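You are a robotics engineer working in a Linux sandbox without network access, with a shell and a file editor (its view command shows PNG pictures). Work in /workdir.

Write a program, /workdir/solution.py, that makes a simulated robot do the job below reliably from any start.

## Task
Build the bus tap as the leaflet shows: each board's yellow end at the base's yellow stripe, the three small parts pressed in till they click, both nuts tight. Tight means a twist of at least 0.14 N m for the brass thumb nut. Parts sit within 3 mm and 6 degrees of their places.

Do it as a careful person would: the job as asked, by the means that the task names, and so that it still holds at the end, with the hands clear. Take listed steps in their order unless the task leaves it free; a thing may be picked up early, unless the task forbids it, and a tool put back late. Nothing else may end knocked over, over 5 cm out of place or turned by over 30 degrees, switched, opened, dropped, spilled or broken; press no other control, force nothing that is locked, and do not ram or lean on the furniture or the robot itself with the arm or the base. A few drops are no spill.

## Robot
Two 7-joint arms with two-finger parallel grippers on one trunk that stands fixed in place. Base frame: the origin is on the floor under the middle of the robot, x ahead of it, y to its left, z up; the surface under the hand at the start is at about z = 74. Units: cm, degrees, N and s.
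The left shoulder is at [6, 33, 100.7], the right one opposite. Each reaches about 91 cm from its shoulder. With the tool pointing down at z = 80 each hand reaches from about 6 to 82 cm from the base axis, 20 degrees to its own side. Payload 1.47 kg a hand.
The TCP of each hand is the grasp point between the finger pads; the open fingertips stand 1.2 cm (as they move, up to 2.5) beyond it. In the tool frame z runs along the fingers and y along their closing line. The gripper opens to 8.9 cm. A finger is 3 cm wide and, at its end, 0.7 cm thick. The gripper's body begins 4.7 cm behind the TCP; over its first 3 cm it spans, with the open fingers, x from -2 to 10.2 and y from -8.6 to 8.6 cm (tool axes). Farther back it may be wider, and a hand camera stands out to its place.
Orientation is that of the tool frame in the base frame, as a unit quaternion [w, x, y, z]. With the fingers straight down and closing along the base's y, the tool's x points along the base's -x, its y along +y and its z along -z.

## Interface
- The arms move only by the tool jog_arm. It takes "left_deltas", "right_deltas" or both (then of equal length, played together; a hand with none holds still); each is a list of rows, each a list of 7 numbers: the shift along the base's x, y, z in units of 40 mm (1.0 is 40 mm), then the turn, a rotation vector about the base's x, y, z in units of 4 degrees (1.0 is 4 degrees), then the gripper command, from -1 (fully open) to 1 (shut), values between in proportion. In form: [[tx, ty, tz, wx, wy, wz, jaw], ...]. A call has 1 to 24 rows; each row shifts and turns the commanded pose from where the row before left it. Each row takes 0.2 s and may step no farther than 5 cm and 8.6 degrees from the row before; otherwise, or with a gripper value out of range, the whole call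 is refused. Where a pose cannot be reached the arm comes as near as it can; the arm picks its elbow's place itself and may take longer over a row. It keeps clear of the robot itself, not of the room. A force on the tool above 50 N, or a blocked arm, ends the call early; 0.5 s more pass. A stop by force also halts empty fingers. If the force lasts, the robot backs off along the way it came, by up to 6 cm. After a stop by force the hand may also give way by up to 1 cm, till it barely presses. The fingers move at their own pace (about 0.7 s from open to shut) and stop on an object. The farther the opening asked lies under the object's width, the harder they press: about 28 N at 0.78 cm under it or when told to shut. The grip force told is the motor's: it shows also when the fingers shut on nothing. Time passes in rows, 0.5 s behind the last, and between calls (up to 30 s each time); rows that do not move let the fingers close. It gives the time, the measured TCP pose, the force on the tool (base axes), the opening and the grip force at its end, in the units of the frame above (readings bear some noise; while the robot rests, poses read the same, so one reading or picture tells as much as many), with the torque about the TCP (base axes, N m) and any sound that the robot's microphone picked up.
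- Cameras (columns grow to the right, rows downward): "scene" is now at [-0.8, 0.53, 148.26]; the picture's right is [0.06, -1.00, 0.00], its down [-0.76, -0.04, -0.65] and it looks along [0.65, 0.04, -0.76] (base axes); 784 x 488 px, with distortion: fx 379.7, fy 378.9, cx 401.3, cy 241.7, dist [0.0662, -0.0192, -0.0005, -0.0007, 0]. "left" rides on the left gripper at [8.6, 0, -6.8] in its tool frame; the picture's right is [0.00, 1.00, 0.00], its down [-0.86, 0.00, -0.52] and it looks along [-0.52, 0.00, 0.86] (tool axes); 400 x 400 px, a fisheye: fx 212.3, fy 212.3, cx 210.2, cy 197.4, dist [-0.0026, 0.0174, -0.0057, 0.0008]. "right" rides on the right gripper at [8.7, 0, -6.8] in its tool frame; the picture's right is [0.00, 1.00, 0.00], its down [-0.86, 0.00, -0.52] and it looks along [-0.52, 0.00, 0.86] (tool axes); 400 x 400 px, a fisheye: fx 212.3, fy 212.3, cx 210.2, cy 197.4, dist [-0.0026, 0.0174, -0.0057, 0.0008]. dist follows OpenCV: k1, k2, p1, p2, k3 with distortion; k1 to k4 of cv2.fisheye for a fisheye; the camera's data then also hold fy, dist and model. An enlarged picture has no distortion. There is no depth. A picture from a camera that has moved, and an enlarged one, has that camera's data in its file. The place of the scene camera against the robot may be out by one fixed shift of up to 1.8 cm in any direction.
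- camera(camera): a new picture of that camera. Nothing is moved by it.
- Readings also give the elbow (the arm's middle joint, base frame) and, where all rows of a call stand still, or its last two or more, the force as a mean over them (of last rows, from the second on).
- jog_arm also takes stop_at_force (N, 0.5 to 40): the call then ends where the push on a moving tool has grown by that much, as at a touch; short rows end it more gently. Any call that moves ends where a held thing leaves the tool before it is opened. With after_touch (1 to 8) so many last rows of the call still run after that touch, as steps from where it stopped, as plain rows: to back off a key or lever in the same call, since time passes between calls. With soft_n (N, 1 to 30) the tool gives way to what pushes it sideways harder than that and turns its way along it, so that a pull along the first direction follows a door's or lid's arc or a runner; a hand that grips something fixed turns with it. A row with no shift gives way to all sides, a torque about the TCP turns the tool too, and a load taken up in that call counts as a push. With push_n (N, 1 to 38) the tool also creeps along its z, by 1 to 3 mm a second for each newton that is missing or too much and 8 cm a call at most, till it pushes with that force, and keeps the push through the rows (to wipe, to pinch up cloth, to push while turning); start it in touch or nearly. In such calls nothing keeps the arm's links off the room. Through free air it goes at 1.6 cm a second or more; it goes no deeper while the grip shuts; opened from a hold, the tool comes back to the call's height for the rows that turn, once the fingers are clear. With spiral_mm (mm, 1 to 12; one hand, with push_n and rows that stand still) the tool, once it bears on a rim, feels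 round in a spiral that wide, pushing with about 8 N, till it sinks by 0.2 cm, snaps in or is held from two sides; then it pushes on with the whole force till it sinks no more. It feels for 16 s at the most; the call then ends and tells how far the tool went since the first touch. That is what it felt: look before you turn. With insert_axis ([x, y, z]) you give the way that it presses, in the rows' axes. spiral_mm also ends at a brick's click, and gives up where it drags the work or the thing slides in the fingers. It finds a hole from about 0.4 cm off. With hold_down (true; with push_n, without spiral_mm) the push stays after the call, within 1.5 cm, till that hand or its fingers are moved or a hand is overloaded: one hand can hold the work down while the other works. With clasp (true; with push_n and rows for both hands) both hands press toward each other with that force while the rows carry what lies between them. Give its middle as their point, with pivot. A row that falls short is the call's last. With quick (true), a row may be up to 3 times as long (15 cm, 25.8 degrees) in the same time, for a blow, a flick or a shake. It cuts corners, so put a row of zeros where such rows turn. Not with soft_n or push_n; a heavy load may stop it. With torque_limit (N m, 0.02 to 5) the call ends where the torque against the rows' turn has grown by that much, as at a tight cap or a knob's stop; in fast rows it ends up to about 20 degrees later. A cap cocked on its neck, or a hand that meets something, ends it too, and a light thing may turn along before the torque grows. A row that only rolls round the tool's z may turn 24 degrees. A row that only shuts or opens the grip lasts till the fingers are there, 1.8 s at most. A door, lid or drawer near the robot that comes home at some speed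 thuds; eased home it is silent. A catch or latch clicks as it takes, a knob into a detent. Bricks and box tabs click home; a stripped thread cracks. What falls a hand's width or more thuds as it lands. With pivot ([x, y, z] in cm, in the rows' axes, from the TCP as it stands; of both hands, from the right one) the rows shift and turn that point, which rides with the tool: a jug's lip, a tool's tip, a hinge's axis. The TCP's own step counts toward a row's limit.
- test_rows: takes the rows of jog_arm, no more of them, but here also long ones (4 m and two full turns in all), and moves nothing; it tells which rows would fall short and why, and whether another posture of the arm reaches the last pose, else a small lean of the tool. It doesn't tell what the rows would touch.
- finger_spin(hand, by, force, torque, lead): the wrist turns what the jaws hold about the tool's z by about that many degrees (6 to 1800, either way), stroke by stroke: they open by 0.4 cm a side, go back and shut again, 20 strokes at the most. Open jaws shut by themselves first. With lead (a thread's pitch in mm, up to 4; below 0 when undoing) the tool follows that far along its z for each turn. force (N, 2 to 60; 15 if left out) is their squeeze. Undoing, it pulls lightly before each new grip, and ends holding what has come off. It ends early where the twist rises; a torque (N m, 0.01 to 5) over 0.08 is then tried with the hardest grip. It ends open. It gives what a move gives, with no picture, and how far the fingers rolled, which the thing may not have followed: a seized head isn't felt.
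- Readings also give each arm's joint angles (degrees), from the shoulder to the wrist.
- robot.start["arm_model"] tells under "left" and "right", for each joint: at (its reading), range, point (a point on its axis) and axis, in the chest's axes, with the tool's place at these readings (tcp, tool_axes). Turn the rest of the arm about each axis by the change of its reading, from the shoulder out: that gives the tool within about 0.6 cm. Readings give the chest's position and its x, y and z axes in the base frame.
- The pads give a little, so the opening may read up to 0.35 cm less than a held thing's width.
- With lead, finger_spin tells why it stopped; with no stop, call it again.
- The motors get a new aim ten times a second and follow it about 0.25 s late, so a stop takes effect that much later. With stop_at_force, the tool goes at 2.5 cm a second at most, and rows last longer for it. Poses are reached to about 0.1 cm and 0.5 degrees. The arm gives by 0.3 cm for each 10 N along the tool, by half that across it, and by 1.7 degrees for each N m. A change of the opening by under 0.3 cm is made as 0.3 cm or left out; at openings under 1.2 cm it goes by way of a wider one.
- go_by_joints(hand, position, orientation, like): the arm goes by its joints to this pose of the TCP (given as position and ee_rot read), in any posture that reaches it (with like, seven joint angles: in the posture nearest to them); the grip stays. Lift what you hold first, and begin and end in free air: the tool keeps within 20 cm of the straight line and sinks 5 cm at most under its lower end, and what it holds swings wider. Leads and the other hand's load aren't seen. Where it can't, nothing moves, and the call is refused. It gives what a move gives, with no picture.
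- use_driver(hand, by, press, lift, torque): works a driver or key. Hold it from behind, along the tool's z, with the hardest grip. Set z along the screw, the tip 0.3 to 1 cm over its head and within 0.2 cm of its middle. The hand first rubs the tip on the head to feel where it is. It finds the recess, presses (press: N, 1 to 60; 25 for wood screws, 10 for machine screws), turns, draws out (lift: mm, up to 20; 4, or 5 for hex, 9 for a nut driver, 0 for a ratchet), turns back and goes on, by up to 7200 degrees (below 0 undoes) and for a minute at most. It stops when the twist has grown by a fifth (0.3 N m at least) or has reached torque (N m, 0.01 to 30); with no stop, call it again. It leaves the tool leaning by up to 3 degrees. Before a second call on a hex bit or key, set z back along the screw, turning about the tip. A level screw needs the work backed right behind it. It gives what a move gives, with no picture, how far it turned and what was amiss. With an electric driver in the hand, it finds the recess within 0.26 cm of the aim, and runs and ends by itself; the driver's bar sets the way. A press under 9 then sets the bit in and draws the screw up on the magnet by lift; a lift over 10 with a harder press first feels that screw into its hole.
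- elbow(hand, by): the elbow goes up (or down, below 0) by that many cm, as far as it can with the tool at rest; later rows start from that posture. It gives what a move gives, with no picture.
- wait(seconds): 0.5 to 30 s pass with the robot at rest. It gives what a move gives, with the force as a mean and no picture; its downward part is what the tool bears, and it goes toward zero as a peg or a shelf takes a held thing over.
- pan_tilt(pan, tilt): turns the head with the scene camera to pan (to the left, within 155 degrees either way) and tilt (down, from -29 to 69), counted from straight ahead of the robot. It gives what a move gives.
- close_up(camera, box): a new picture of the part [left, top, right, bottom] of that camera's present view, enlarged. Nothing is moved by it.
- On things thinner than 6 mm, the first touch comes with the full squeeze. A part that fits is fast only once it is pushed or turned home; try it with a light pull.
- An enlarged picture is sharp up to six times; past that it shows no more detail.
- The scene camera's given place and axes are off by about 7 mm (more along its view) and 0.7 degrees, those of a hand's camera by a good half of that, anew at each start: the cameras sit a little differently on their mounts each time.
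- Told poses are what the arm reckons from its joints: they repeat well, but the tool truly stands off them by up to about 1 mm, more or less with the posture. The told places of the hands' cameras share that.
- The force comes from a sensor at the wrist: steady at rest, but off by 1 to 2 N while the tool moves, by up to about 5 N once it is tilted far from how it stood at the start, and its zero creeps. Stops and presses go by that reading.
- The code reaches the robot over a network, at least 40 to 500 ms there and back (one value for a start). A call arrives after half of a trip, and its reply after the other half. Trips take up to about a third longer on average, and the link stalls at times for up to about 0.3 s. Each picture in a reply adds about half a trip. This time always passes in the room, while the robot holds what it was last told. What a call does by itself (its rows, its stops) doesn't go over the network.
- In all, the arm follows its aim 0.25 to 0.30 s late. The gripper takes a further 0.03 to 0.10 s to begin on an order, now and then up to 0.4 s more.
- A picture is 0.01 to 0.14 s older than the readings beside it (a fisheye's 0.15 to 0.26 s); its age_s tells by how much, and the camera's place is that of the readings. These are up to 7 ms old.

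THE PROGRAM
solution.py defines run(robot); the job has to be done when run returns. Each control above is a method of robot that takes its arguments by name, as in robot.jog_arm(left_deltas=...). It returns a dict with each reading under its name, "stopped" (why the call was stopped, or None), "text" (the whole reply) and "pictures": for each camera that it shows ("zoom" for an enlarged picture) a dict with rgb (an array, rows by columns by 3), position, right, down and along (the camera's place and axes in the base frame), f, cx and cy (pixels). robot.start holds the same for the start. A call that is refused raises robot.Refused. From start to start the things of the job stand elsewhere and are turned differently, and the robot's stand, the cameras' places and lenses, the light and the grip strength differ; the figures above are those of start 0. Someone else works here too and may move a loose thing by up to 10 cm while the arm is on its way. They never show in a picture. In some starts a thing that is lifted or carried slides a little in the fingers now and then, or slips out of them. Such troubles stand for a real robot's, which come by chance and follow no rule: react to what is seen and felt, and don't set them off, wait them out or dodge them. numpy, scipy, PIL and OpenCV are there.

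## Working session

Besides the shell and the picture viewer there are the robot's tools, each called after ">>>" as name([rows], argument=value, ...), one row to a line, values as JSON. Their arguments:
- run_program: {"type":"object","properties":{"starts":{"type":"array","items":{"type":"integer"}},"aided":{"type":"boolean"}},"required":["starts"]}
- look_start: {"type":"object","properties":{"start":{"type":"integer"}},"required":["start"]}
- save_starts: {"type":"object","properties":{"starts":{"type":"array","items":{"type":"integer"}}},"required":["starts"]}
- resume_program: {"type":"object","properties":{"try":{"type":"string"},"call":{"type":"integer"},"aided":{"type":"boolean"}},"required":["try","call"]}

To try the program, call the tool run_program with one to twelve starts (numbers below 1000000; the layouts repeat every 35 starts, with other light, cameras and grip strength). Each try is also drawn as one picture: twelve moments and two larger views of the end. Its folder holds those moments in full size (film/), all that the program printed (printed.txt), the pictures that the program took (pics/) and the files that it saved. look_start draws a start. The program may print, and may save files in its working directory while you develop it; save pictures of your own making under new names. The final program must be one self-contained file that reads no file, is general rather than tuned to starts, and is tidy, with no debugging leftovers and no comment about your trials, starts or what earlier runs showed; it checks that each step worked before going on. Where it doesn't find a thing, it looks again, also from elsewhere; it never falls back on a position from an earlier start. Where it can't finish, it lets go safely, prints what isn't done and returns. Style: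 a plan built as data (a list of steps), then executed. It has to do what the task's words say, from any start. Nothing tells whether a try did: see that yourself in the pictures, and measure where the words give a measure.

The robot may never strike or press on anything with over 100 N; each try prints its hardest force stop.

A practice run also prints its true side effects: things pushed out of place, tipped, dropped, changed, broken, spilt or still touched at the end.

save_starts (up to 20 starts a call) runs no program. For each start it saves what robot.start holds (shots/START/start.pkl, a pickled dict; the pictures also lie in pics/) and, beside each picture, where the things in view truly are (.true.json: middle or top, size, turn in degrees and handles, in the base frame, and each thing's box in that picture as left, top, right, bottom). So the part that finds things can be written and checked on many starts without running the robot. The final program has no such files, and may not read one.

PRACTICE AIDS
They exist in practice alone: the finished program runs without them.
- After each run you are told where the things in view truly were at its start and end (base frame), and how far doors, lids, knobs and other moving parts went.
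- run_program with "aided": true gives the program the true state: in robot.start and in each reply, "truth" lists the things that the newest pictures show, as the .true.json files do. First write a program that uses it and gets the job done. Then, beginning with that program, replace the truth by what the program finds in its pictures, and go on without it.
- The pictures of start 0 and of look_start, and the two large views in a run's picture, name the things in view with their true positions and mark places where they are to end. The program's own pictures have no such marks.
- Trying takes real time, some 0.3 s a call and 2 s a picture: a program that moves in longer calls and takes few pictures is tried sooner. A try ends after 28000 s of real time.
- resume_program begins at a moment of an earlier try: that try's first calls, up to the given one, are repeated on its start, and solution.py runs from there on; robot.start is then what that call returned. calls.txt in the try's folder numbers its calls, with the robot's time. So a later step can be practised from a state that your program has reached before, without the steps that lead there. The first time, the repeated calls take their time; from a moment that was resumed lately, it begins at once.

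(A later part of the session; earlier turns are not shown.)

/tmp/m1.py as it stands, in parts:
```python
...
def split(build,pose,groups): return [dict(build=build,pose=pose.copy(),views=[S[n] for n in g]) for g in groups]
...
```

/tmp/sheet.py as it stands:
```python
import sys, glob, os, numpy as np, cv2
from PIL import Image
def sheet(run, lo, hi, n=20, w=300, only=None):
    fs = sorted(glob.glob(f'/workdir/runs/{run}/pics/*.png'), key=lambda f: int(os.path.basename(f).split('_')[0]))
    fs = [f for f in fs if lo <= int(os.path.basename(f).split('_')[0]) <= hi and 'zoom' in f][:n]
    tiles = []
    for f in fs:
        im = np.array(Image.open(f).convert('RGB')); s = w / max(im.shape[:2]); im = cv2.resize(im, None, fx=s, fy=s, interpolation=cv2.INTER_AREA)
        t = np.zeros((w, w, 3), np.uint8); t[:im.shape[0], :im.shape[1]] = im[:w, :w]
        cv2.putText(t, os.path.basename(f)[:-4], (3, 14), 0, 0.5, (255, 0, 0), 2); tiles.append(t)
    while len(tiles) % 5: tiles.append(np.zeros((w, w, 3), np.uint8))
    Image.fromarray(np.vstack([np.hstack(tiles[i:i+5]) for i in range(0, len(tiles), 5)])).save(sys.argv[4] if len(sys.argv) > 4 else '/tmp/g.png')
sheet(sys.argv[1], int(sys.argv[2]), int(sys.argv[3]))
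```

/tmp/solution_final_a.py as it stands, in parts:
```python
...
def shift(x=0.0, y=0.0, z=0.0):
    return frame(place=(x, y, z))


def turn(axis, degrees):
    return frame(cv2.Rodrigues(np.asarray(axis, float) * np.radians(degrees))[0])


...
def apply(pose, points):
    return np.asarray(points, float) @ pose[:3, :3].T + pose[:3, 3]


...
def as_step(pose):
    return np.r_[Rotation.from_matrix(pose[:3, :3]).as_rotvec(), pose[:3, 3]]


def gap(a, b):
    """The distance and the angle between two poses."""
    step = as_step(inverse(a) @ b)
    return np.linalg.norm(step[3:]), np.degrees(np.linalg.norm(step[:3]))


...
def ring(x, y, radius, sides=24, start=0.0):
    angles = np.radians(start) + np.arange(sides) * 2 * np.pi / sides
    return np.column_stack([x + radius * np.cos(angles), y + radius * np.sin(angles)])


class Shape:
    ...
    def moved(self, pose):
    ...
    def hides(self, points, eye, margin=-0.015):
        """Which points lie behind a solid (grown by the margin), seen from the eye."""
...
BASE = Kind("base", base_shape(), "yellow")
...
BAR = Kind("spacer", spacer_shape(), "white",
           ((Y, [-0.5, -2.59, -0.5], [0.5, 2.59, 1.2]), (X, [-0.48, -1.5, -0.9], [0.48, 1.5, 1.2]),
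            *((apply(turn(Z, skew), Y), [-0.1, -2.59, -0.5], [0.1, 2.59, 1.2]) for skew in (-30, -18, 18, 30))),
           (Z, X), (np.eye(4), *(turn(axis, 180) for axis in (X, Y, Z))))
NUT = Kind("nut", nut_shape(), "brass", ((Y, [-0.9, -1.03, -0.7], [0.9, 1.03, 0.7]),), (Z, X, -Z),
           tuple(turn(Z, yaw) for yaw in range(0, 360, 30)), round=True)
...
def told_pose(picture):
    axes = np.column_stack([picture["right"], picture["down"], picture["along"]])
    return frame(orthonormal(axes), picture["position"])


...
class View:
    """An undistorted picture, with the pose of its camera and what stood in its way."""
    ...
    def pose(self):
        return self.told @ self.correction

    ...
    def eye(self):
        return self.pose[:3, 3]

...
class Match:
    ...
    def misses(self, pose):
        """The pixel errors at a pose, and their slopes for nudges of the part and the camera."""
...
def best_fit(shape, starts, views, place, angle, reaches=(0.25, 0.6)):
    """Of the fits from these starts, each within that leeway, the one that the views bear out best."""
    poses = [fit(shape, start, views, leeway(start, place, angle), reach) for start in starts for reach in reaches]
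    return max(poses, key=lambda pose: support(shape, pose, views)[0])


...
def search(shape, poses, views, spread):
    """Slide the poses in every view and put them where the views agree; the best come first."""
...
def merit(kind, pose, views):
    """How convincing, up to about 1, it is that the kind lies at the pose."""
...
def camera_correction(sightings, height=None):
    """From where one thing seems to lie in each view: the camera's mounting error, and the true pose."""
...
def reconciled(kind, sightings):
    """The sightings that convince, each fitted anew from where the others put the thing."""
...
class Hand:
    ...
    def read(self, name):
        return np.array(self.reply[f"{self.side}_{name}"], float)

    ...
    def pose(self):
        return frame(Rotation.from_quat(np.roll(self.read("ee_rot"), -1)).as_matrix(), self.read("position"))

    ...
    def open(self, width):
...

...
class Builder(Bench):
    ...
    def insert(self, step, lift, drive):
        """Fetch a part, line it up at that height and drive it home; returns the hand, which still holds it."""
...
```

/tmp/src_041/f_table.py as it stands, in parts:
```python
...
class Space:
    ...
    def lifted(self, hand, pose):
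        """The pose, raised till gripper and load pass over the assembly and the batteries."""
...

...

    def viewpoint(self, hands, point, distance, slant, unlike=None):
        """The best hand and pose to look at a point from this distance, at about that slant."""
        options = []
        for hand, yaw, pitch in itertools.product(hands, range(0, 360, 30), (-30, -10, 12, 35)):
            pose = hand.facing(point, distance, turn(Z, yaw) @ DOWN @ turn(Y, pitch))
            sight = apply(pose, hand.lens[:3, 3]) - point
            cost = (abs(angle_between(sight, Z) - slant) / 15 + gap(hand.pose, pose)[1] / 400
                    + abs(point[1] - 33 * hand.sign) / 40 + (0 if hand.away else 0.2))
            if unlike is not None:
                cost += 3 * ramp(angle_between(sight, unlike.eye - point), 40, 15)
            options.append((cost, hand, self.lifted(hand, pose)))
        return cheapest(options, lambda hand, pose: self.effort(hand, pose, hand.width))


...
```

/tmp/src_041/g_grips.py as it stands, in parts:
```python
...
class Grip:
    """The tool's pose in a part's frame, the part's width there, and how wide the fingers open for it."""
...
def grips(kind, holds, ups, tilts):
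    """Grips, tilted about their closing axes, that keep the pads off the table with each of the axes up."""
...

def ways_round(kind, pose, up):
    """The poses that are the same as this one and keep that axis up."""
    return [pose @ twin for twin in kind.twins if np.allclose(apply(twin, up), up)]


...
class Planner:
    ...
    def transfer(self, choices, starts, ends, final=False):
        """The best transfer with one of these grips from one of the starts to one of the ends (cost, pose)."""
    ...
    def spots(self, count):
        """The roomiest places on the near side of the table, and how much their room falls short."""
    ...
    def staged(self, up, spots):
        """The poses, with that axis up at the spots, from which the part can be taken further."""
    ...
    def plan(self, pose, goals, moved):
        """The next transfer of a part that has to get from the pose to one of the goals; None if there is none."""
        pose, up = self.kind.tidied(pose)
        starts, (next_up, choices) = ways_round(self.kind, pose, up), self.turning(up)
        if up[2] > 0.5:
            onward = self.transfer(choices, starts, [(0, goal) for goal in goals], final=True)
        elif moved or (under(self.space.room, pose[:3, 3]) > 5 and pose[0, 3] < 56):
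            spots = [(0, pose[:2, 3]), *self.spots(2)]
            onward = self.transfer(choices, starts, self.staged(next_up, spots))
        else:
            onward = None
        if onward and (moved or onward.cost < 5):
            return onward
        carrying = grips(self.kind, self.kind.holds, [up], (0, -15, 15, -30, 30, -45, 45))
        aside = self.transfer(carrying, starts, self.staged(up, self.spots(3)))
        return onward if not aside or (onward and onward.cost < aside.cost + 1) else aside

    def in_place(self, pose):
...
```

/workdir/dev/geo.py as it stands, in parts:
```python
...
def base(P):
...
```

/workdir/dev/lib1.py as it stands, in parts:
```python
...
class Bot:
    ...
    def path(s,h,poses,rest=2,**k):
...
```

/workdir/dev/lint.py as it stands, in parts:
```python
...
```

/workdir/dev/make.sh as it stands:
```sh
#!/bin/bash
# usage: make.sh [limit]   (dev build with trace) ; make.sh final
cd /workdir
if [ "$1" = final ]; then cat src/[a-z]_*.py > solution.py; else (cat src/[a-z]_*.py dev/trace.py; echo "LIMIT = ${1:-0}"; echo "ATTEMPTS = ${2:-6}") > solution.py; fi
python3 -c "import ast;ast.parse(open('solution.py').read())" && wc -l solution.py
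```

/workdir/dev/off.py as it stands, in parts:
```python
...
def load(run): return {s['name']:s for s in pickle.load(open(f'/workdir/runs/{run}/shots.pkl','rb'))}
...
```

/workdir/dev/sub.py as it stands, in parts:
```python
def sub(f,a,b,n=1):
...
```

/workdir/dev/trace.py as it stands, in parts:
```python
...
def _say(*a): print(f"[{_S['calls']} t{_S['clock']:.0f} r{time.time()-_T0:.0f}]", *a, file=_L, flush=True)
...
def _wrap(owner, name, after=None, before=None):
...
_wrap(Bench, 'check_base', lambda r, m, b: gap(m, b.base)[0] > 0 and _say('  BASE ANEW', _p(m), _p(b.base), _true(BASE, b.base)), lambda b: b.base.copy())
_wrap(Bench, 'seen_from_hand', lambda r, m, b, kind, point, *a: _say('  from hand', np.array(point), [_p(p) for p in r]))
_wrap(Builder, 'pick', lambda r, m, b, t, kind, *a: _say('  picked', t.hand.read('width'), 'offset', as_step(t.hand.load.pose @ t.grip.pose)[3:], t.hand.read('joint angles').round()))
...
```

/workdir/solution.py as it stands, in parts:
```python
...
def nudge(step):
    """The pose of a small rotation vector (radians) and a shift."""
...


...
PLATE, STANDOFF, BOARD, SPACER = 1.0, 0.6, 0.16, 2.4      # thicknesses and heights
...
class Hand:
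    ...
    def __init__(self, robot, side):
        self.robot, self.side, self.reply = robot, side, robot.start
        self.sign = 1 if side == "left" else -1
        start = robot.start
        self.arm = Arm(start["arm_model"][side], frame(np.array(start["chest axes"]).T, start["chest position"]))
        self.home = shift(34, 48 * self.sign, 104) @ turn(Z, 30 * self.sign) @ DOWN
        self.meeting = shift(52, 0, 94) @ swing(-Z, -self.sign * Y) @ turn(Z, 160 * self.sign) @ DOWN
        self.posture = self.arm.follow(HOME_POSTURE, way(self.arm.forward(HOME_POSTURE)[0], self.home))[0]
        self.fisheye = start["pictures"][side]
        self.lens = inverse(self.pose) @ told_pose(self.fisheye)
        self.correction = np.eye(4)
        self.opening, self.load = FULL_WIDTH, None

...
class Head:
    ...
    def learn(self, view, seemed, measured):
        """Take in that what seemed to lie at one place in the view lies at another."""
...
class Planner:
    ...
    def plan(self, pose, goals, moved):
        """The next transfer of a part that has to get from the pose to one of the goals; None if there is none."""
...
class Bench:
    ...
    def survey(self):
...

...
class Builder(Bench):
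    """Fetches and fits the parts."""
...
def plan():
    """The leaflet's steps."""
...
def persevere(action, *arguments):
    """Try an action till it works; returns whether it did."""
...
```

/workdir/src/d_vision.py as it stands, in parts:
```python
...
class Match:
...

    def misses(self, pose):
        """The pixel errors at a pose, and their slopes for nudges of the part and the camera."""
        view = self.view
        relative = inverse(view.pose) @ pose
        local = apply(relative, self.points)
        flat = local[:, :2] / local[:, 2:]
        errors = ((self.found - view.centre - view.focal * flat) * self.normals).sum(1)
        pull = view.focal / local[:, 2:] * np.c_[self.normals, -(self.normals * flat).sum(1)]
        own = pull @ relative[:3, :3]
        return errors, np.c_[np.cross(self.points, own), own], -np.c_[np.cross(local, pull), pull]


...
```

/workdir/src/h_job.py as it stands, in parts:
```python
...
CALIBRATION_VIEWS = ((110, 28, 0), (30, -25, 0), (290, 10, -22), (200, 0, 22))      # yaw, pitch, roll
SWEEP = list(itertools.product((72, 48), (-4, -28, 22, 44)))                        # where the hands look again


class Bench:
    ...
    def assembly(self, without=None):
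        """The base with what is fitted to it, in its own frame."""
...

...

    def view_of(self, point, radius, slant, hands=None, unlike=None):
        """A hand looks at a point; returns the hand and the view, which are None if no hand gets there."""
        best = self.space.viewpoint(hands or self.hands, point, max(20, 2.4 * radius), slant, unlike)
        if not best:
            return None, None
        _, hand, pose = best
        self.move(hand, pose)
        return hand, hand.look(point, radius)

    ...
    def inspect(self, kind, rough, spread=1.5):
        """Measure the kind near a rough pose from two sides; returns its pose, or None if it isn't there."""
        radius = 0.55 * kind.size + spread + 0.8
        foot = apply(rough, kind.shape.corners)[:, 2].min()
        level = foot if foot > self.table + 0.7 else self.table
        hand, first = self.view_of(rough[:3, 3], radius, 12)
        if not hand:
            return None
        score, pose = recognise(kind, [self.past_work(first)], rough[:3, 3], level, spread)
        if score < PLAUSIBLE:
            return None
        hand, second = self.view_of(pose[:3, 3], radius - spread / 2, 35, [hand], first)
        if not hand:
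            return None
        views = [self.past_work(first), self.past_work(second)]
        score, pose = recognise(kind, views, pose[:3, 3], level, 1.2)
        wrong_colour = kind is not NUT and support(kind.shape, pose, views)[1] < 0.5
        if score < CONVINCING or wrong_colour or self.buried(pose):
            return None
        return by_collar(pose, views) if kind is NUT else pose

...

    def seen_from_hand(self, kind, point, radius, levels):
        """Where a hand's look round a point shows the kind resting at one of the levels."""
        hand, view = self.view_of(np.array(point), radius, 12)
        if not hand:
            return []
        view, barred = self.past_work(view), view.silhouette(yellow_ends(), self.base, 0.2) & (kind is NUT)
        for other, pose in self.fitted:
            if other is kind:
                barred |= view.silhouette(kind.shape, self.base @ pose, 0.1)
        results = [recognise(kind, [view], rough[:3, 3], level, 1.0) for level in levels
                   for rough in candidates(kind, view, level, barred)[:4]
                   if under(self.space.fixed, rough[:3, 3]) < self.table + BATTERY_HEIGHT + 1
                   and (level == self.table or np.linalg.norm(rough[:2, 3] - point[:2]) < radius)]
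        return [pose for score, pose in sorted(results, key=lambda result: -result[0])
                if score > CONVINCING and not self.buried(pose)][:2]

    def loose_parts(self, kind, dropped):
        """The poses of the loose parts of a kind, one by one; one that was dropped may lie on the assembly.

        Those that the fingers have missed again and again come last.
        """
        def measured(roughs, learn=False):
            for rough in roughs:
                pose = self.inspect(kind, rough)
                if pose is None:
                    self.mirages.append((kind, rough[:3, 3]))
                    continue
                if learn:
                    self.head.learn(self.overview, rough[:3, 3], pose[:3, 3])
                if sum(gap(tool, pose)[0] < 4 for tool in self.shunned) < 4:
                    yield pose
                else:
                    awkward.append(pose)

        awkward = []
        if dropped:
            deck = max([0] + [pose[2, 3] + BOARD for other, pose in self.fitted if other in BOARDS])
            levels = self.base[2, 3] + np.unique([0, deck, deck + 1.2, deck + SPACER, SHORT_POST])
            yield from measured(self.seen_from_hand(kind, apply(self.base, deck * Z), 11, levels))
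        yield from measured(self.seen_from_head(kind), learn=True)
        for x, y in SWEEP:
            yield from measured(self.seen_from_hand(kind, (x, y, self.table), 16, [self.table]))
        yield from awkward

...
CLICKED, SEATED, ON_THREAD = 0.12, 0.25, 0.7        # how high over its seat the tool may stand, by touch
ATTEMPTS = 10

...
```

View /tmp/g.png

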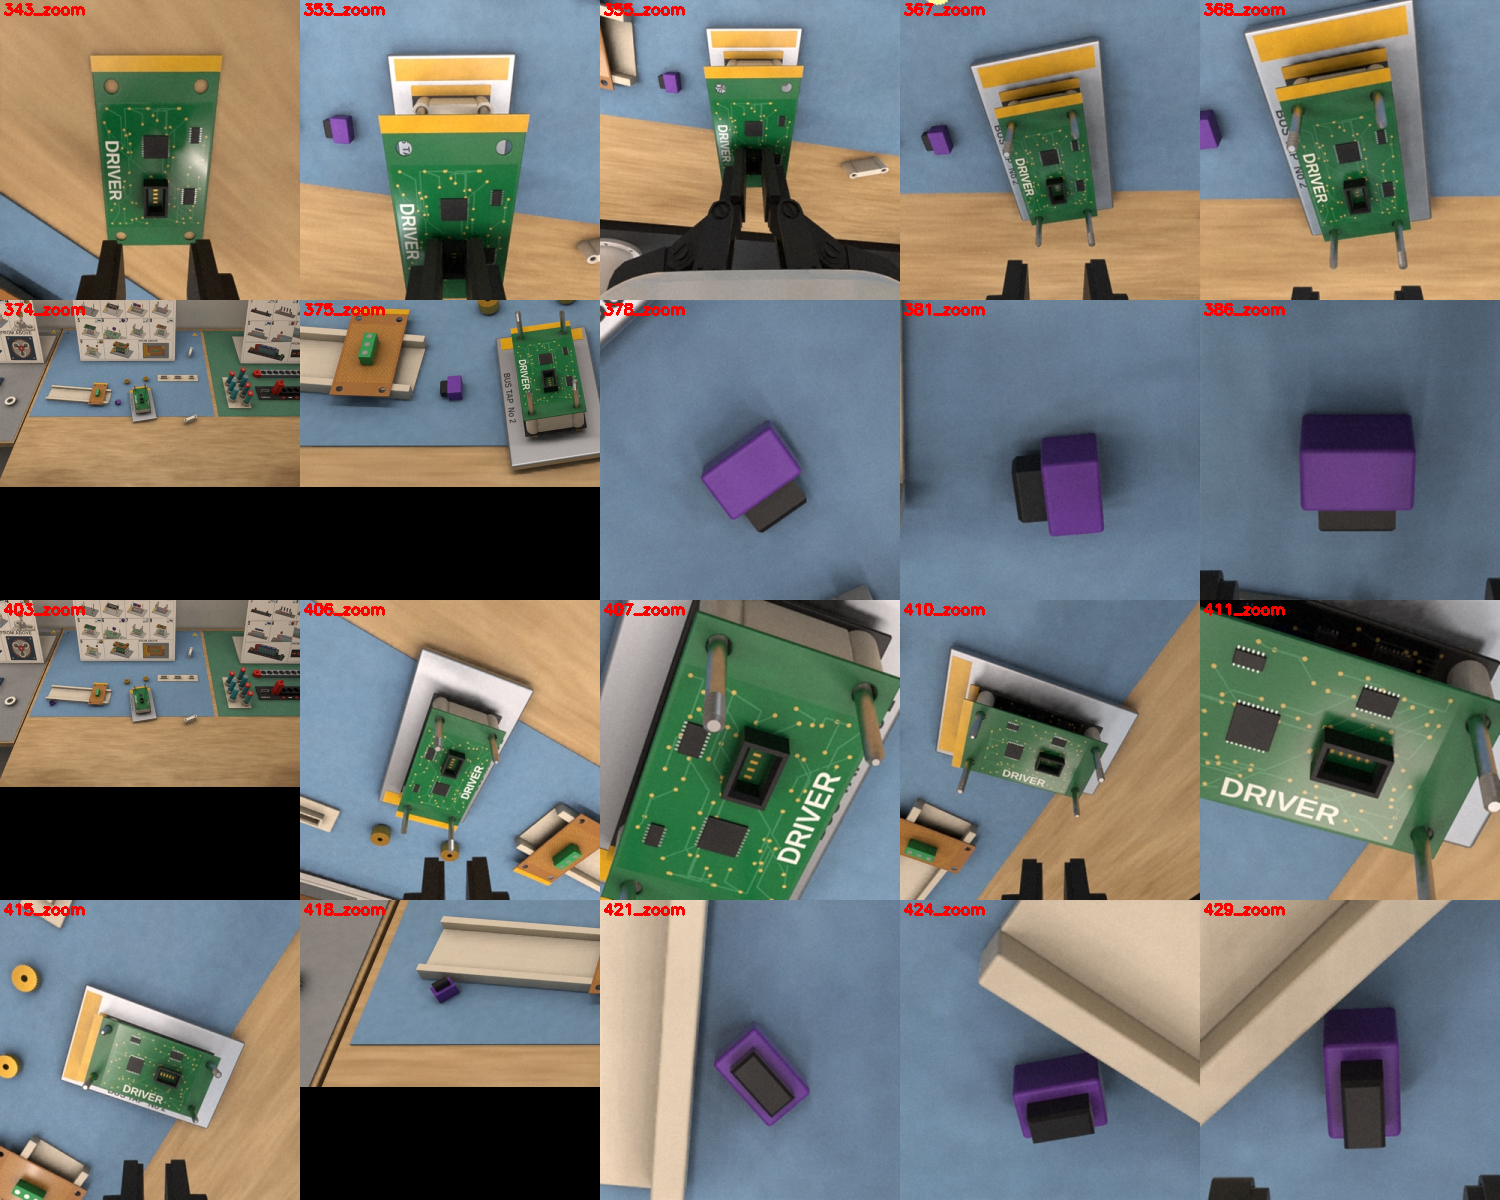

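View /tmp/h.png

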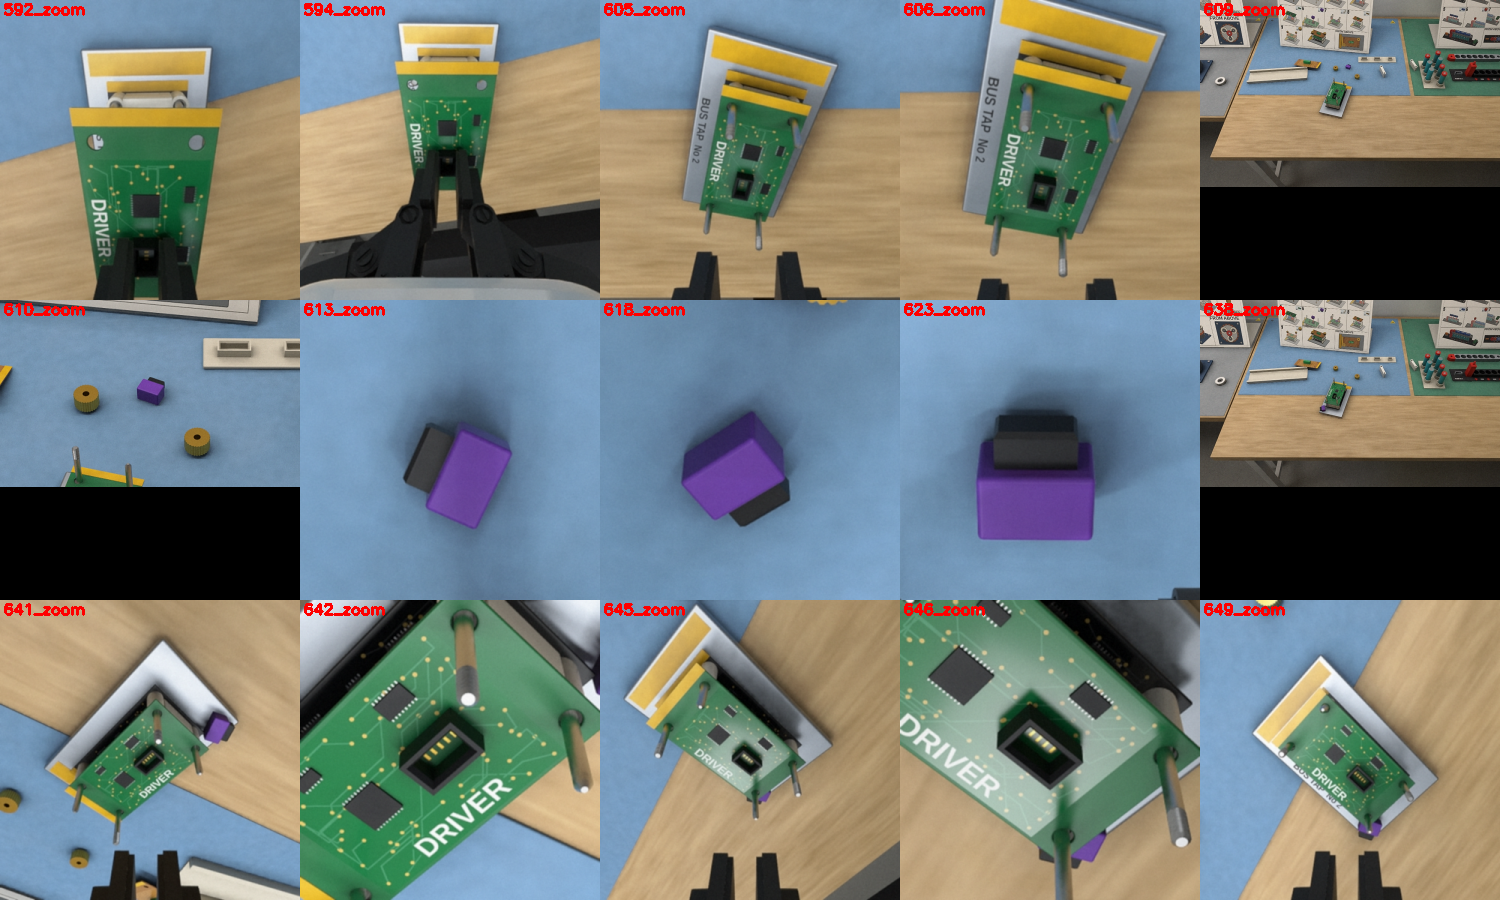

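```bash
cd /workdir; cp -r src /tmp/src_043; python3 - <<'EOF'
exec(open('/workdir/dev/sub.py').read())
sub('src/f_table.py', '''    def viewpoint(self, hands, point, distance, slant, unlike=None):
        """The best hand and pose to look at a point from this distance, at about that slant."""
        options = []
''', '''    def misses(self, pose):
        """How often the fingers have failed at a part that lies at this pose."""
        return sum(gap(tool, pose)[0] < 4 for tool in self.shunned) // 2

    def viewpoint(self, hands, point, distance, slant, unlike=None, screen=None):
        """The best hand and pose to look at a point from this distance, at about that slant, past the screen."""
        options, around = [], point + np.c_[ring(0, 0, 0.9, 6), np.zeros(6)]
''')
sub('src/f_table.py', '''            options.append((cost, hand, self.lifted(hand, pose)))
''', '''            if screen is not None:
                cost += 4 * screen.hides(around, point + sight).mean()
            options.append((cost, hand, self.lifted(hand, pose)))
''')
sub('src/g_grips.py', '''def ways_round(kind, pose, up):''', '''def end_grips(kind, up):
    """Grips with the pads' edges on one end of a part, for where it lies close against something."""
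    reach = 1.2 if kind in (NUT, BAR) else 1.55
    return [Grip(grip.pose @ shift(x=side * reach), grip.width, grip.opening, grip.cost)
            for grip in grips(kind, kind.holds, [up], [0]) if grip.opening < grip.width + 1 for side in (1, -1)]


def ways_round(kind, pose, up):''')
sub('src/g_grips.py', '''        if onward and (moved or onward.cost < 5):
            return onward
        carrying = grips(self.kind, self.kind.holds, [up], (0, -15, 15, -30, 30, -45, 45))
        aside = self.transfer(carrying, starts, self.staged(up, self.spots(3)))
        return onward if not aside or (onward and onward.cost < aside.cost + 1) else aside
''', '''        cramped = not moved and 2 <= self.space.misses(pose) < 6
        if onward and not cramped and (moved or onward.cost < 5):
            return onward
        carrying = grips(self.kind, self.kind.holds, [up], (0, -15, 15, -30, 30, -45, 45))
        ends = self.staged(up, self.spots(3))
        aside = self.transfer(carrying, starts, ends)
        best = onward if not aside or (onward and onward.cost < aside.cost + 1) else aside
        if cramped or not best:
            best = self.transfer(end_grips(self.kind, up), starts, ends) or best
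        return best
''')
sub('src/h_job.py', '''    def view_of(self, point, radius, slant, hands=None, unlike=None):
        """A hand looks at a point; returns the hand and the view, which are None if no hand gets there."""
        best = self.space.viewpoint(hands or self.hands, point, max(20, 2.4 * radius), slant, unlike)
''', '''    def view_of(self, point, radius, slant, hands=None, unlike=None, clear=False):
        """A hand looks at a point, clear of the assembly if asked; returns the hand and the view, or None twice."""
        screen = self.assembly().moved(self.base) if clear and self.base is not None else None
        best = self.space.viewpoint(hands or self.hands, point, max(20, 2.4 * radius), slant, unlike, screen)
''')
sub('src/h_job.py', "hand, first = self.view_of(rough[:3, 3], radius, 12)", "hand, first = self.view_of(rough[:3, 3], radius, 12, clear=True)")
sub('src/h_job.py', "radius - spread / 2, 35, [hand], first)", "radius - spread / 2, 35, [hand], first, clear=True)")
sub('src/h_job.py', '''    def seen_from_hand(self, kind, point, radius, levels):
        """Where a hand's look round a point shows the kind resting at one of the levels."""
        hand, view = self.view_of(np.array(point), radius, 12)
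''', '''    def seen_from_hand(self, kind, point, radius, levels, clear=False):
        """Where a hand's look round a point shows the kind resting at one of the levels."""
        hand, view = self.view_of(np.array(point), radius, 12, clear=clear)
''')
sub('src/h_job.py', "if sum(gap(tool, pose)[0] < 4 for tool in self.shunned) < 4:", "if self.space.misses(pose) < 2:")
sub('src/h_job.py', '''        for x, y in SWEEP:
''', '''        for point in apply(self.base, RIM) if dropped else ():
            yield from measured(self.seen_from_hand(kind, point, 7, [self.base[2, 3], self.table], clear=True))
        for x, y in SWEEP:
''')
sub('src/h_job.py', '''# where the hands look again
''', '''# where the hands look again
RIM = list(itertools.product((6, 0, -6), (-3.9, 3.9), [0.7]))                       # and where, round the boards
''')
sub('src/h_job.py', "ATTEMPTS = 10", "ATTEMPTS = 14")
sub('dev/trace.py', "lambda r, m, b, kind, point, *a: _say('  from hand'", "lambda r, m, b, kind, point, *a, **k: _say('  from hand'")
EOF
cat runs/043_start447/pics/$(ls runs/043_start447/pics | grep json | sort -n | sed -n 3p); ls runs/043_start447/pics | grep png | sort -n | head -14 | tr '\n' ' '; ls runs/043_start420/pics | grep png | sort -n | head -14 | tr '\n' ' '; python3 /tmp/sheet.py 043_start447 0 55 /tmp/g.png; sed -n 1,50p runs/043_start447/calls.txt | awk '{printf "%s:%s ", $1,substr($4,1,5)}'
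```

```text
{"position": [-1.63, 1.91, 147.49], "right": [0.2175, -0.9761, 0.0], "down": [-0.7946, -0.1771, -0.5807], "along": [0.5668, 0.1263, -0.8141], "f": 336.0, "cx": 401.3, "cy": 241.7, "fy": 335.2, "dist": [0.0662, -0.0192, -0.0005, -0.0007, 0], "model": "radial", "age_s": 0.021}000_left.png 000_right.png 000_scene.png 002_scene.png 006_zoom.png 010_zoom.png 014_zoom.png 019_zoom.png 023_zoom.png 031_zoom.png 035_zoom.png 040_zoom.png 044_zoom.png 049_zoom.png 000_left.png 000_right.png 000_scene.png 002_scene.png 008_zoom.png 012_zoom.png 016_zoom.png 021_zoom.png 025_zoom.png 033_zoom.png 037_zoom.png 042_zoom.png 046_zoom.png 051_zoom.png 1:pan_t 2:camer 3:jog_a 4:jog_a 5:close 6:test_ 7:jog_a 8:close 9:test_ 10:jog_a 11:close 12:test_ 13:jog_a 14:jog_a 15:close 16:test_ 17:jog_a 18:close 19:test_ 20:jog_a 21:jog_a 22:test_ 23:jog_a 24:close 25:test_ 26:jog_a 27:close 28:test_ 29:jog_a 30:jog_a 31:close 32:test_ 33:jog_a 34:close 35:test_ 36:jog_a 37:jog_a 38:close 39:close 40:test_ 41:jog_a 42:close 43:test_ 44:jog_a 45:close 46:jog_a 47:test_ 48:jog_a 49:jog_a 50:close 
```

```bash
cd /workdir; dev/make.sh final; cat > dev/recal.py <<'EOF'
import sys, json, glob, os, numpy as np
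from PIL import Image
sys.path.insert(0, '/workdir'); from solution import *
np.set_printoptions(precision=4, suppress=True, linewidth=200)
def cal(run, x, y, z, yaw):
    fs = sorted(glob.glob(f'/workdir/runs/{run}/pics/*_zoom.png'), key=lambda f: int(os.path.basename(f).split('_')[0]))[1:9]
    out = []
    for group in (fs[:4], fs[4:]):
        sightings = []
        for f in group:
            p = json.load(open(f[:-4] + '.json')); v = View(np.array(Image.open(f).convert('RGB')), p['f'], (p['cx'], p['cy']), told_pose(p), np.eye(4))
            pose = shift(x, y, z) @ turn(Z, yaw)
            guesses = [shift(z=r) @ pose @ turn(Z, a) for r in (-1.2, 0, 1.2) for a in (-3, 0, 3)]
            starts = [s for _, s in search(BASE.shape, guesses, [v], 2.5)[:3]]
            seen = best_fit(BASE.shape, starts, [v], (2, 2, 2), (5, 5, 10)); print(os.path.basename(f), round(merit(BASE, seen, [v]), 2))
            sightings.append((v, seen))
        out.append(reconciled(BASE, sightings))
    h = np.mean([camera_correction(s)[1][2, 3] for s in out])
    res = [camera_correction(s, h) for s in out]
    print(run, 'CAL =', dict(near=as_step(res[0][0]).round(5).tolist(), far=as_step(res[1][0]).round(5).tolist(), base=as_step(res[0][1]).round(4).tolist()))
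cal('043_start447', 51.2, 6.7, 75.2, -170); cal('043_start420', 53.5, 8.9, 75.1, 165)
EOF
python3 dev/recal.py
```

```text
2089 solution.py
010_zoom.png 0.96
014_zoom.png 0.93
019_zoom.png 0.96
023_zoom.png 0.97
031_zoom.png 0.97
035_zoom.png 0.92
040_zoom.png 0.92
044_zoom.png 0.97
043_start447 CAL = {'near': [-5e-05, 0.00584, 0.00731, -0.19976, -0.57846, -0.10243], 'far': [-0.00664, 0.00399, 0.00783, 0.02369, -0.08546, -0.52186], 'base': [-0.0005, -0.0021, -2.9643, 51.1847, 6.7737, 75.2055]}
012_zoom.png 0.83
016_zoom.png 0.9
021_zoom.png 0.98
025_zoom.png 0.92
033_zoom.png 0.86
037_zoom.png 0.93
042_zoom.png 0.91
046_zoom.png 0.97
043_start420 CAL = {'near': [-0.00182, 0.00262, -0.0028, 0.10708, -0.30149, 0.27177], 'far': [-0.00805, -0.00162, -0.00098, -0.00923, -0.10653, 0.09268], 'base': [-0.0256, 0.0019, 2.8894, 53.653, 8.7921, 75.0775]}
```

```bash
cd /workdir; python3 - <<'EOF'
import pickle, json, numpy as np
s = pickle.load(open('shots/0/start.pkl','rb'))
def plain(o):
    if isinstance(o, dict): return {k: plain(v) for k, v in o.items()}
    if isinstance(o, (list, tuple, np.ndarray)): return [plain(v) for v in o]
    return float(o) if isinstance(o, (np.floating, float, int)) else o
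open('dev/res_tail.py', 'w').write('''
_MODEL = ''' + repr(plain(s['arm_model'])) + '''
_CAL = {51.2: {'near': [-5e-05, 0.00584, 0.00731, -0.19976, -0.57846, -0.10243], 'far': [-0.00664, 0.00399, 0.00783, 0.02369, -0.08546, -0.52186], 'base': [-0.0005, -0.0021, -2.9643, 51.1847, 6.7737, 75.2055]},
        53.5: {'near': [-0.00182, 0.00262, -0.0028, 0.10708, -0.30149, 0.27177], 'far': [-0.00805, -0.00162, -0.00098, -0.00923, -0.10653, 0.09268], 'base': [-0.0256, 0.0019, 2.8894, 53.453, 8.7921, 75.0775]}}
def _run(robot):
    start = dict(robot.wait(seconds=0.5)); start.setdefault('arm_model', robot.start.get('arm_model', _MODEL))
    start['pictures'] = {s: robot.camera(camera=s)['pictures'][s] for s in ('left', 'right')}
    truth = robot.camera(camera='scene')['truth']
    robot.start = start
    b = Builder(robot); _S.update(builder=b)
    x = next(t['centre'][0] for t in truth if 'tap base' in t['name'])
    cal = _CAL[min(_CAL, key=lambda k: abs(k - x))]
    b.hands[0].correction, b.hands[1].correction, b.base = nudge(cal['near']), nudge(cal['far']), nudge(cal['base'])
    b.table = b.base[2, 3] - PLATE - 0.1
    steps = plan()
    b.fitted = [(s.kind, shift(*s.place)) for s in steps[:6]]
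    b.survey()
    work = b.work(); seen = search(work.shape, [b.base], [b.overview], 3.0)[0][1]
    b.head.learn(b.overview, seen[:3, 3], b.base[:3, 3])
    steps[6].begun = True
    print('done', persevere(b.carry_out, steps[6])); persevere(b.finish)
_wrap(Hand, 'shut', lambda r, m, h: _say('    shut', h.side, h.read('width'), h.read('contact_force'), h.read('wrist_torque')))
''')
EOF
dev/make.sh 0 7 && cat dev/res_tail.py >> solution.py
```

```text
2186 solution.py
```

>>> resume_program(try="runs/043_start447", call=355, aided=true)

```text
start 447: the program ran to its end; ended at 1110 s after 256 calls; force stops 0; side effects: none; picture: runs/044_start447/film.png
truly, at the start (base frame, cm): bus tap base middle [51.2, 6.7, 78.2], turned -170.0 degrees; black interface board middle [55.1, 31.7, 76.1], turned -6.0 degrees; green driver board middle [56.0, 40.5, 76.1], turned -6.0 degrees; brown perfboard middle [55.6, 24.1, 76.3], turned 178.0 degrees; white spacer bar middle [38.4, -0.6, 75.2], turned 81.0 degrees; white spacer bar middle [70.1, -21.7, 75.4], turned 72.0 degrees; white spacer bar middle [79.6, -14.0, 75.4], turned 75.0 degrees; white spacer bar middle [43.7, -11.2, 75.2], turned -156.0 degrees; blue transceiver module middle [58.3, -12.7, 75.2], turned -169.0 degrees; red isolator module middle [64.7, 28.3, 75.2], turned 122.0 degrees; purple resistor plug middle [51.8, 16.1, 74.8], turned 5.0 degrees; brass thumb nut middle [63.7, 5.8, 74.9], turned 157.0 degrees; brass thumb nut middle [62.3, 13.5, 74.9], turned 138.0 degrees; teal battery cell middle [53.3, -28.5, 78.1], turned -90.0 degrees; board rest middle [55.4, 31.7, 74.9], turned -96.0 degrees; teal battery cell middle [57.3, -28.5, 78.1], turned -90.0 degrees
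truly, at the end (base frame, cm): bus tap base middle [51.0, 6.7, 78.2], turned -170.0 degrees; black interface board middle [51.3, 6.8, 76.3], turned -170.0 degrees; green driver board middle [51.3, 6.8, 78.8], turned -170.0 degrees; brown perfboard middle [55.6, 24.1, 76.3], turned 178.0 degrees; white spacer bar middle [46.8, 6.0, 77.2], turned 10.0 degrees; white spacer bar middle [55.3, 7.5, 77.2], turned 10.0 degrees; white spacer bar middle [79.6, -14.0, 75.4], turned 75.0 degrees; white spacer bar middle [43.7, -11.2, 75.2], turned -156.0 degrees; purple resistor plug middle [49.6, 6.5, 79.6], turned -169.0 degrees; brass thumb nut middle [63.7, 5.8, 74.9], turned 157.0 degrees; brass thumb nut middle [62.3, 13.5, 74.9], turned 138.0 degrees; teal battery cell middle [51.3, -33.3, 78.1], turned -90.0 degrees; new gear middle [52.2, 57.1, 74.8], turned -90.0 degrees; teal battery cell middle [55.3, -33.3, 78.1], turned -90.0 degrees; battery pack base middle [56.8, -57.2, 78.3], turned -90.0 degrees; teal battery cell middle [53.3, -28.5, 78.1], turned -90.0 degrees
Trouble: the fingers did not get hold of the purple plug.
Trouble: the fingers did not get hold of the purple plug.
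done True
calls 256 clock 1109.7 real 1843
```

```bash
cd /workdir; grep -E '!!|=====|plan|picked|shut|seating|from hand|^\[[0-9]+ t[0-9]+ r[0-9]+\] end' runs/044_start447/log.txt | cut -c1-200; head -3 runs/044_start447/log.txt | cut -c1-200
```

```text
[7 t655 r1088] ===== plug_in purple plug [1.5  0.   4.44] True
[12 t661 r1101]    merit seating 12 0.31 [0.44 0.  ] [ 1.51 -0.03  4.62]/[ 0.3 -0.5  2. ]   TRUE d[ 1.88 34.62 -4.62] yaw131.0 tilt180
[16 t666 r1111]    merit seating 16 0.37 [0.45 0.18] [ 1.55 -0.06  5.08]/[ 0.1  0.5 -2.3]   TRUE d[ 1.86 34.58 -5.08] yaw131.0 tilt180
[16 t666 r1111]   seating None
[19 t670 r1117]   from hand [51.07  6.73 78.53] []
[28 t685 r1146]   plan left stage cost 1.74 w1.3 o2.5 gc0.05 [51.38 41.1  76.83] yaw131 tilt0 -> [39.   27.   76.77] yaw-135 tilt0 2.6s
[38 t706 r1172] !! pick the fingers did not get hold of the purple plug
[38 t706 r1172] !! carry_out the fingers did not get hold of the purple plug
[38 t706 r1172] ===== plug_in purple plug [1.5  0.   4.44] True
[47 t727 r1203]    merit seating 47 0.29 [0.42 0.  ] [ 1.5  -0.04  4.6 ]/[-0.   0.   1.9]   TRUE d[ 1.85 34.61 -4.6 ] yaw131.0 tilt180
[51 t732 r1212]    merit seating 51 0.30 [0.43 0.  ] [ 1.53 -0.05  4.79]/[0.9 0.2 0.6]   TRUE d[ 1.84 34.59 -4.79] yaw131.0 tilt180
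[51 t732 r1212]   seating None
[54 t736 r1216]   from hand [51.07  6.73 78.53] []
[63 t750 r1243]   plan left stage cost 3.67 w1.3 o2.5 gc1.11 [51.55 40.88 77.07] yaw129 tilt30 -> [39.2  35.8  77.02] yaw135 tilt30 4.6s
[73 t773 r1270] !! pick the fingers did not get hold of the purple plug
[73 t773 r1270] !! carry_out the fingers did not get hold of the purple plug
[73 t773 r1270] ===== plug_in purple plug [1.5  0.   4.44] True
[82 t795 r1303]    merit seating 82 0.33 [0.47 0.  ] [ 1.53 -0.13  4.64]/[-0.3 -0.6 -3.1]   TRUE d[ 1.89 34.51 -4.63] yaw131.0 tilt180
[86 t800 r1312]    merit seating 86 0.34 [0.48 0.  ] [ 1.6  -0.03  4.44]/[-0.   0.6  2.7]   TRUE d[ 1.92 34.63 -4.44] yaw131.0 tilt180
[86 t800 r1312]   seating None
[89 t803 r1316]   from hand [51.07  6.73 78.53] []
[101 t822 r1348]   from hand [44.47  9.49 75.9 ] []
[104 t825 r1353]   from hand [45.86  1.81 75.91] []
[107 t828 r1359]   from hand [50.37 10.56 75.9 ] []
[110 t833 r1366]   from hand [51.76  2.88 75.91] []
[113 t838 r1375]   from hand [56.27 11.63 75.9 ] []
[116 t842 r1382]   from hand [57.67  3.95 75.91] []
[119 t847 r1390]   from hand [72.   -4.   74.11] []
[126 t862 r1412]   from hand [ 72.   -28.    74.11] []
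[131 t870 r1424]   from hand [72.   22.   74.11] []
[134 t876 r1432]   from hand [72.   44.   74.11] []
[139 t885 r1444]   from hand [48.   -4.   74.11] []
[142 t888 r1449]   from hand [ 48.   -28.    74.11] []
[147 t895 r1460]   from hand [48.   22.   74.11] []
[150 t898 r1466]   from hand [48.   44.   74.11] ['[51.4  41.28 74.97]/[ -49.3    3.8 -172.1]']
[156 t907 r1485]   plan left stage cost 2.71 w2.0 o2.7 gc0.55 [50.17 40.11 76.9 ] yaw-141 tilt0 -> [37.9  25.9  76.77] yaw-135 tilt0 4.3s
[167 t929 r1510]     shut left 2.0 [1.  0.1 0.1] [-0.01  0.11 -0.02]
[168 t930 r1513]   picked 2.0 offset [-0.05  0.    0.  ] [ 49.  25. -58. 131.  34.  40.   7.]
[180 t953 r1555]   plan left stage cost 2.36 w1.3 o2.5 gc0.65 [39.79 26.19 76.95] yaw136 tilt34 -> [38.92 28.42 77.16] yaw90 tilt35 1.7s
[189 t971 r1578]     shut left 1.32 [0.9 0.2 0.1] [-0.01  0.09  0.03]
[190 t973 r1580]   picked 1.32 offset [ 0.01  0.   -0.02] [ 147.  -31. -124.  124.  -35.   78.    2.]
[202 t998 r1625]   plan left stage cost 1.70 w1.3 o2.5 gc0.32 [39.02 25.46 76.65] yaw-88 tilt60 -> [40.09 28.5  77.02] yaw-135 tilt30 1.4s
[211 t1021 r1653]     shut left 1.32 [0.7 0.4 0.2] [-0.06  0.05  0.09]
[212 t1022 r1656]   picked 1.28 offset [ 0.03  0.   -0.02] [118.  96. -78. 128.  42.  78.  89.]
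[224 t1049 r1703]   plan left FINAL cost 0.92 w1.3 o2.5 gc0.05 [38.94 27.4  77.44] yaw-135 tilt1 -> [49.59  6.46 82.04] yaw-170 tilt0 0.1s
[234 t1068 r1726]     shut left 1.32 [1.1 0.3 0.1] [-0.05  0.14 -0.01]
[235 t1070 r1728]   picked 1.32 offset [ 0.01  0.   -0.05] [110.  44. -96. 152.  61.  52.  11.]
[252 t1094 r1823]    merit seating 252 0.95 [0.93 1.  ] [ 1.6  -0.02  4.25]/[ 0.2 -0.7 -0.9]   TRUE d[ 0.16 -0.01  0.15] yaw-169.0 tilt1
[252 t1094 r1823]   seating 0
[256 t1110 r1843] end
[7 t655 r1088] ===== plug_in purple plug [1.5  0.   4.44] True
[11 t661 r1099]   track 11 far [0.19 0.03] 0.16 [0.91 1.  ] board [ 0.01 -0.06] 0.1   TRUE d[ 0.09 -0.02  0.04] yaw-170.0 tilt0
[12 t661 r1101]    merit seating 12 0.31 [0.44 0.  ] [ 1.51 -0.03  4.62]/[ 0.3 -0.5  2. ]   TRUE d[ 1.88 34.62 -4.62] yaw131.0 tilt180
```

>>> resume_program(try="runs/043_start420", call=607, aided=true)

```text
start 420: the program ran to its end; ended at 1165 s after 103 calls; force stops 0; side effects: none; picture: runs/045_start420/film.png
truly, at the start (base frame, cm): bus tap base middle [53.5, 8.9, 78.1], turned 165.0 degrees; black interface board middle [65.6, 34.3, 76.1], turned 6.0 degrees; green driver board middle [64.7, 43.0, 76.1], turned 6.0 degrees; brown perfboard middle [72.7, 22.6, 75.7], turned 79.0 degrees; white spacer bar middle [67.7, -10.0, 75.4], turned -73.0 degrees; white spacer bar middle [71.6, -23.7, 75.4], turned -70.0 degrees; white spacer bar middle [50.9, -24.1, 75.2], turned -59.0 degrees; white spacer bar middle [80.4, -24.6, 75.4], turned -102.0 degrees; blue transceiver module middle [79.4, -12.3, 75.6], turned 32.0 degrees; red isolator module middle [63.3, -4.4, 75.2], turned -152.0 degrees; purple resistor plug middle [71.1, 4.8, 74.8],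 turned -114.0 degrees; brass thumb nut middle [65.0, 0.9, 74.9], turned -98.0 degrees; brass thumb nut middle [69.8, 10.2, 74.9], turned -164.0 degrees; teal battery cell middle [63.3, -28.5, 78.1], turned -90.0 degrees; teal battery cell middle [61.3, -33.3, 78.1], turned -90.0 degrees; teal battery cell middle [67.3, -28.5, 78.1], turned -90.0 degrees
truly, at the end (base frame, cm): bus tap base middle [53.1, 9.0, 78.1], turned 165.0 degrees; black interface board middle [53.4, 8.9, 76.2], turned 165.0 degrees; green driver board middle [53.4, 9.0, 78.8], turned 165.0 degrees; brown perfboard middle [72.7, 22.6, 75.7], turned 79.0 degrees; white spacer bar middle [67.7, -10.0, 75.4], turned -73.0 degrees; white spacer bar middle [71.6, -23.7, 75.4], turned -70.0 degrees; white spacer bar middle [49.0, 10.0, 77.0], turned -15.0 degrees; white spacer bar middle [57.3, 7.8, 77.1], turned -14.0 degrees; blue transceiver module middle [54.8, 8.5, 77.0], turned 165.0 degrees; purple resistor plug middle [51.7, 9.4, 79.5], turned -14.0 degrees; brass thumb nut middle [65.0, 0.9, 74.9], turned -98.0 degrees; brass thumb nut middle [69.8, 10.2, 74.9], turned -164.0 degrees; teal battery cell middle [61.3, -33.3, 78.1], turned -90.0 degrees; new gear middle [62.2, 57.1, 74.8], turned -90.0 degrees; teal battery cell middle [65.3, -33.3, 78.1], turned -90.0 degrees; teal battery cell middle [63.3, -28.5, 78.1], turned -90.0 degrees
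done True
calls 103 clock 1165.2 real 1892
```

```bash
cd /workdir; grep -E '!!|=====|plan|picked|shut|from hand' runs/045_start420/log.txt | cut -c1-170; dev/make.sh final && python3 dev/lint.py; cp solution.py /tmp/solution_final_b.py; awk 'length > 120' solution.py | wc -l; grep -cE 'pickle|truth|_say' solution.py; diff /tmp/solution_final_a.py solution.py
```

```text
[7 t1015 r1608] ===== plug_in purple plug [1.5  0.   4.44] True
[19 t1027 r1634]   from hand [53.37  8.85 78.4 ] ['[48.35 13.62 75.65]/[11.2  0.  89.9]', '[50.23 10.84 82.55]/[135.8  78.6  37. ]']
[25 t1038 r1649]   plan left stage cost 2.21 w2.0 o2.7 gc0.55 [48.14 14.86 77.65] yaw101 tilt1 -> [50.15 27.85 76.65] yaw135 tilt0 0.5s
[36 t1057 r1670]     shut left 1.99 [-0.3  0.4 -0.1] [-0.06 -0.05  0.01]
[37 t1058 r1673]   picked 1.99 offset [-0.07  0.    0.02] [ 44.  14. -20. 131.   9.  36. -63.]
[49 t1078 r1712]   plan left stage cost 1.37 w2.0 o3.2 gc0.57 [52.43 25.64 76.63] yaw-43 tilt60 -> [51.06 28.93 76.9 ] yaw-90 tilt30 0.4s
[60 t1097 r1737]     shut left 1.99 [ 0.3 -1.1  1.6] [-0.02 -0.02  0.  ]
[61 t1098 r1740]   picked 1.99 offset [ 0.02  0.   -0.02] [ 40.  66. -33.  64.  -1. 109. 145.]
[73 t1122 r1788]   plan left FINAL cost 0.56 w1.3 o2.5 gc0.05 [51.11 26.93 77.4 ] yaw179 tilt0 -> [51.86  9.25 81.88] yaw165 tilt1 0.0s
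[84 t1138 r1813]     shut left 1.33 [-0.5  0.2  0. ] [-0.03 -0.08  0.03]
[85 t1139 r1815]   picked 1.33 offset [-0.02  0.   -0.  ] [ 37.  15. -29. 132.  13.  36.  -2.]
2089 solution.py
once row 724
once letter 724
0
0
1314,1316c1314,1320
<     def viewpoint(self, hands, point, distance, slant, unlike=None):
<         """The best hand and pose to look at a point from this distance, at about that slant."""
<         options = []
---
>     def misses(self, pose):
>         """How often the fingers have failed at a part that lies at this pose."""
>         return sum(gap(tool, pose)[0] < 4 for tool in self.shunned) // 2
> 
>     def viewpoint(self, hands, point, distance, slant, unlike=None, screen=None):
>         """The best hand and pose to look at a point from this distance, at about that slant, past the screen."""
>         options, around = [], point + np.c_[ring(0, 0, 0.9, 6), np.zeros(6)]
1323a1328,1329
>             if screen is not None:
>                 cost += 4 * screen.hides(around, point + sight).mean()
1381a1388,1394
> def end_grips(kind, up):
>     """Grips with the pads' edges on one end of a part, for where it lies close against something."""
>     reach = 1.2 if kind in (NUT, BAR) else 1.55
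>     return [Grip(grip.pose @ shift(x=side * reach), grip.width, grip.opening, grip.cost)
>             for grip in grips(kind, kind.holds, [up], [0]) if grip.opening < grip.width + 1 for side in (1, -1)]
> 
> 
1478c1491,1492
<         if onward and (moved or onward.cost < 5):
---
>         cramped = not moved and 2 <= self.space.misses(pose) < 6
>         if onward and not cramped and (moved or onward.cost < 5):
1481,1482c1495,1500
<         aside = self.transfer(carrying, starts, self.staged(up, self.spots(3)))
<         return onward if not aside or (onward and onward.cost < aside.cost + 1) else aside
---
>         ends = self.staged(up, self.spots(3))
>         aside = self.transfer(carrying, starts, ends)
>         best = onward if not aside or (onward and onward.cost < aside.cost + 1) else aside
>         if cramped or not best:
>             best = self.transfer(end_grips(self.kind, up), starts, ends) or best
>         return best
1506a1525
> RIM = list(itertools.product((6, 0, -6), (-3.9, 3.9), [0.7]))                       # and where, round the boards
1560,1562c1579,1582
<     def view_of(self, point, radius, slant, hands=None, unlike=None):
<         """A hand looks at a point; returns the hand and the view, which are None if no hand gets there."""
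<         best = self.space.viewpoint(hands or self.hands, point, max(20, 2.4 * radius), slant, unlike)
---
>     def view_of(self, point, radius, slant, hands=None, unlike=None, clear=False):
>         """A hand looks at a point, clear of the assembly if asked; returns the hand and the view, or None twice."""
>         screen = self.assembly().moved(self.base) if clear and self.base is not None else None
>         best = self.space.viewpoint(hands or self.hands, point, max(20, 2.4 * radius), slant, unlike, screen)
1582c1602
<         hand, first = self.view_of(rough[:3, 3], radius, 12)
---
>         hand, first = self.view_of(rough[:3, 3], radius, 12, clear=True)
1588c1608
<         hand, second = self.view_of(pose[:3, 3], radius - spread / 2, 35, [hand], first)
---
>         hand, second = self.view_of(pose[:3, 3], radius - spread / 2, 35, [hand], first, clear=True)
1615c1635
<     def seen_from_hand(self, kind, point, radius, levels):
---
>     def seen_from_hand(self, kind, point, radius, levels, clear=False):
1617c1637
<         hand, view = self.view_of(np.array(point), radius, 12)
---
>         hand, view = self.view_of(np.array(point), radius, 12, clear=clear)
1644c1664
<                 if sum(gap(tool, pose)[0] < 4 for tool in self.shunned) < 4:
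---
>                 if self.space.misses(pose) < 2:
1654a1675,1676
>         for point in apply(self.base, RIM) if dropped else ():
>             yield from measured(self.seen_from_hand(kind, point, 7, [self.base[2, 3], self.table], clear=True))
1739c1761
< ATTEMPTS = 10
---
> ATTEMPTS = 14
```

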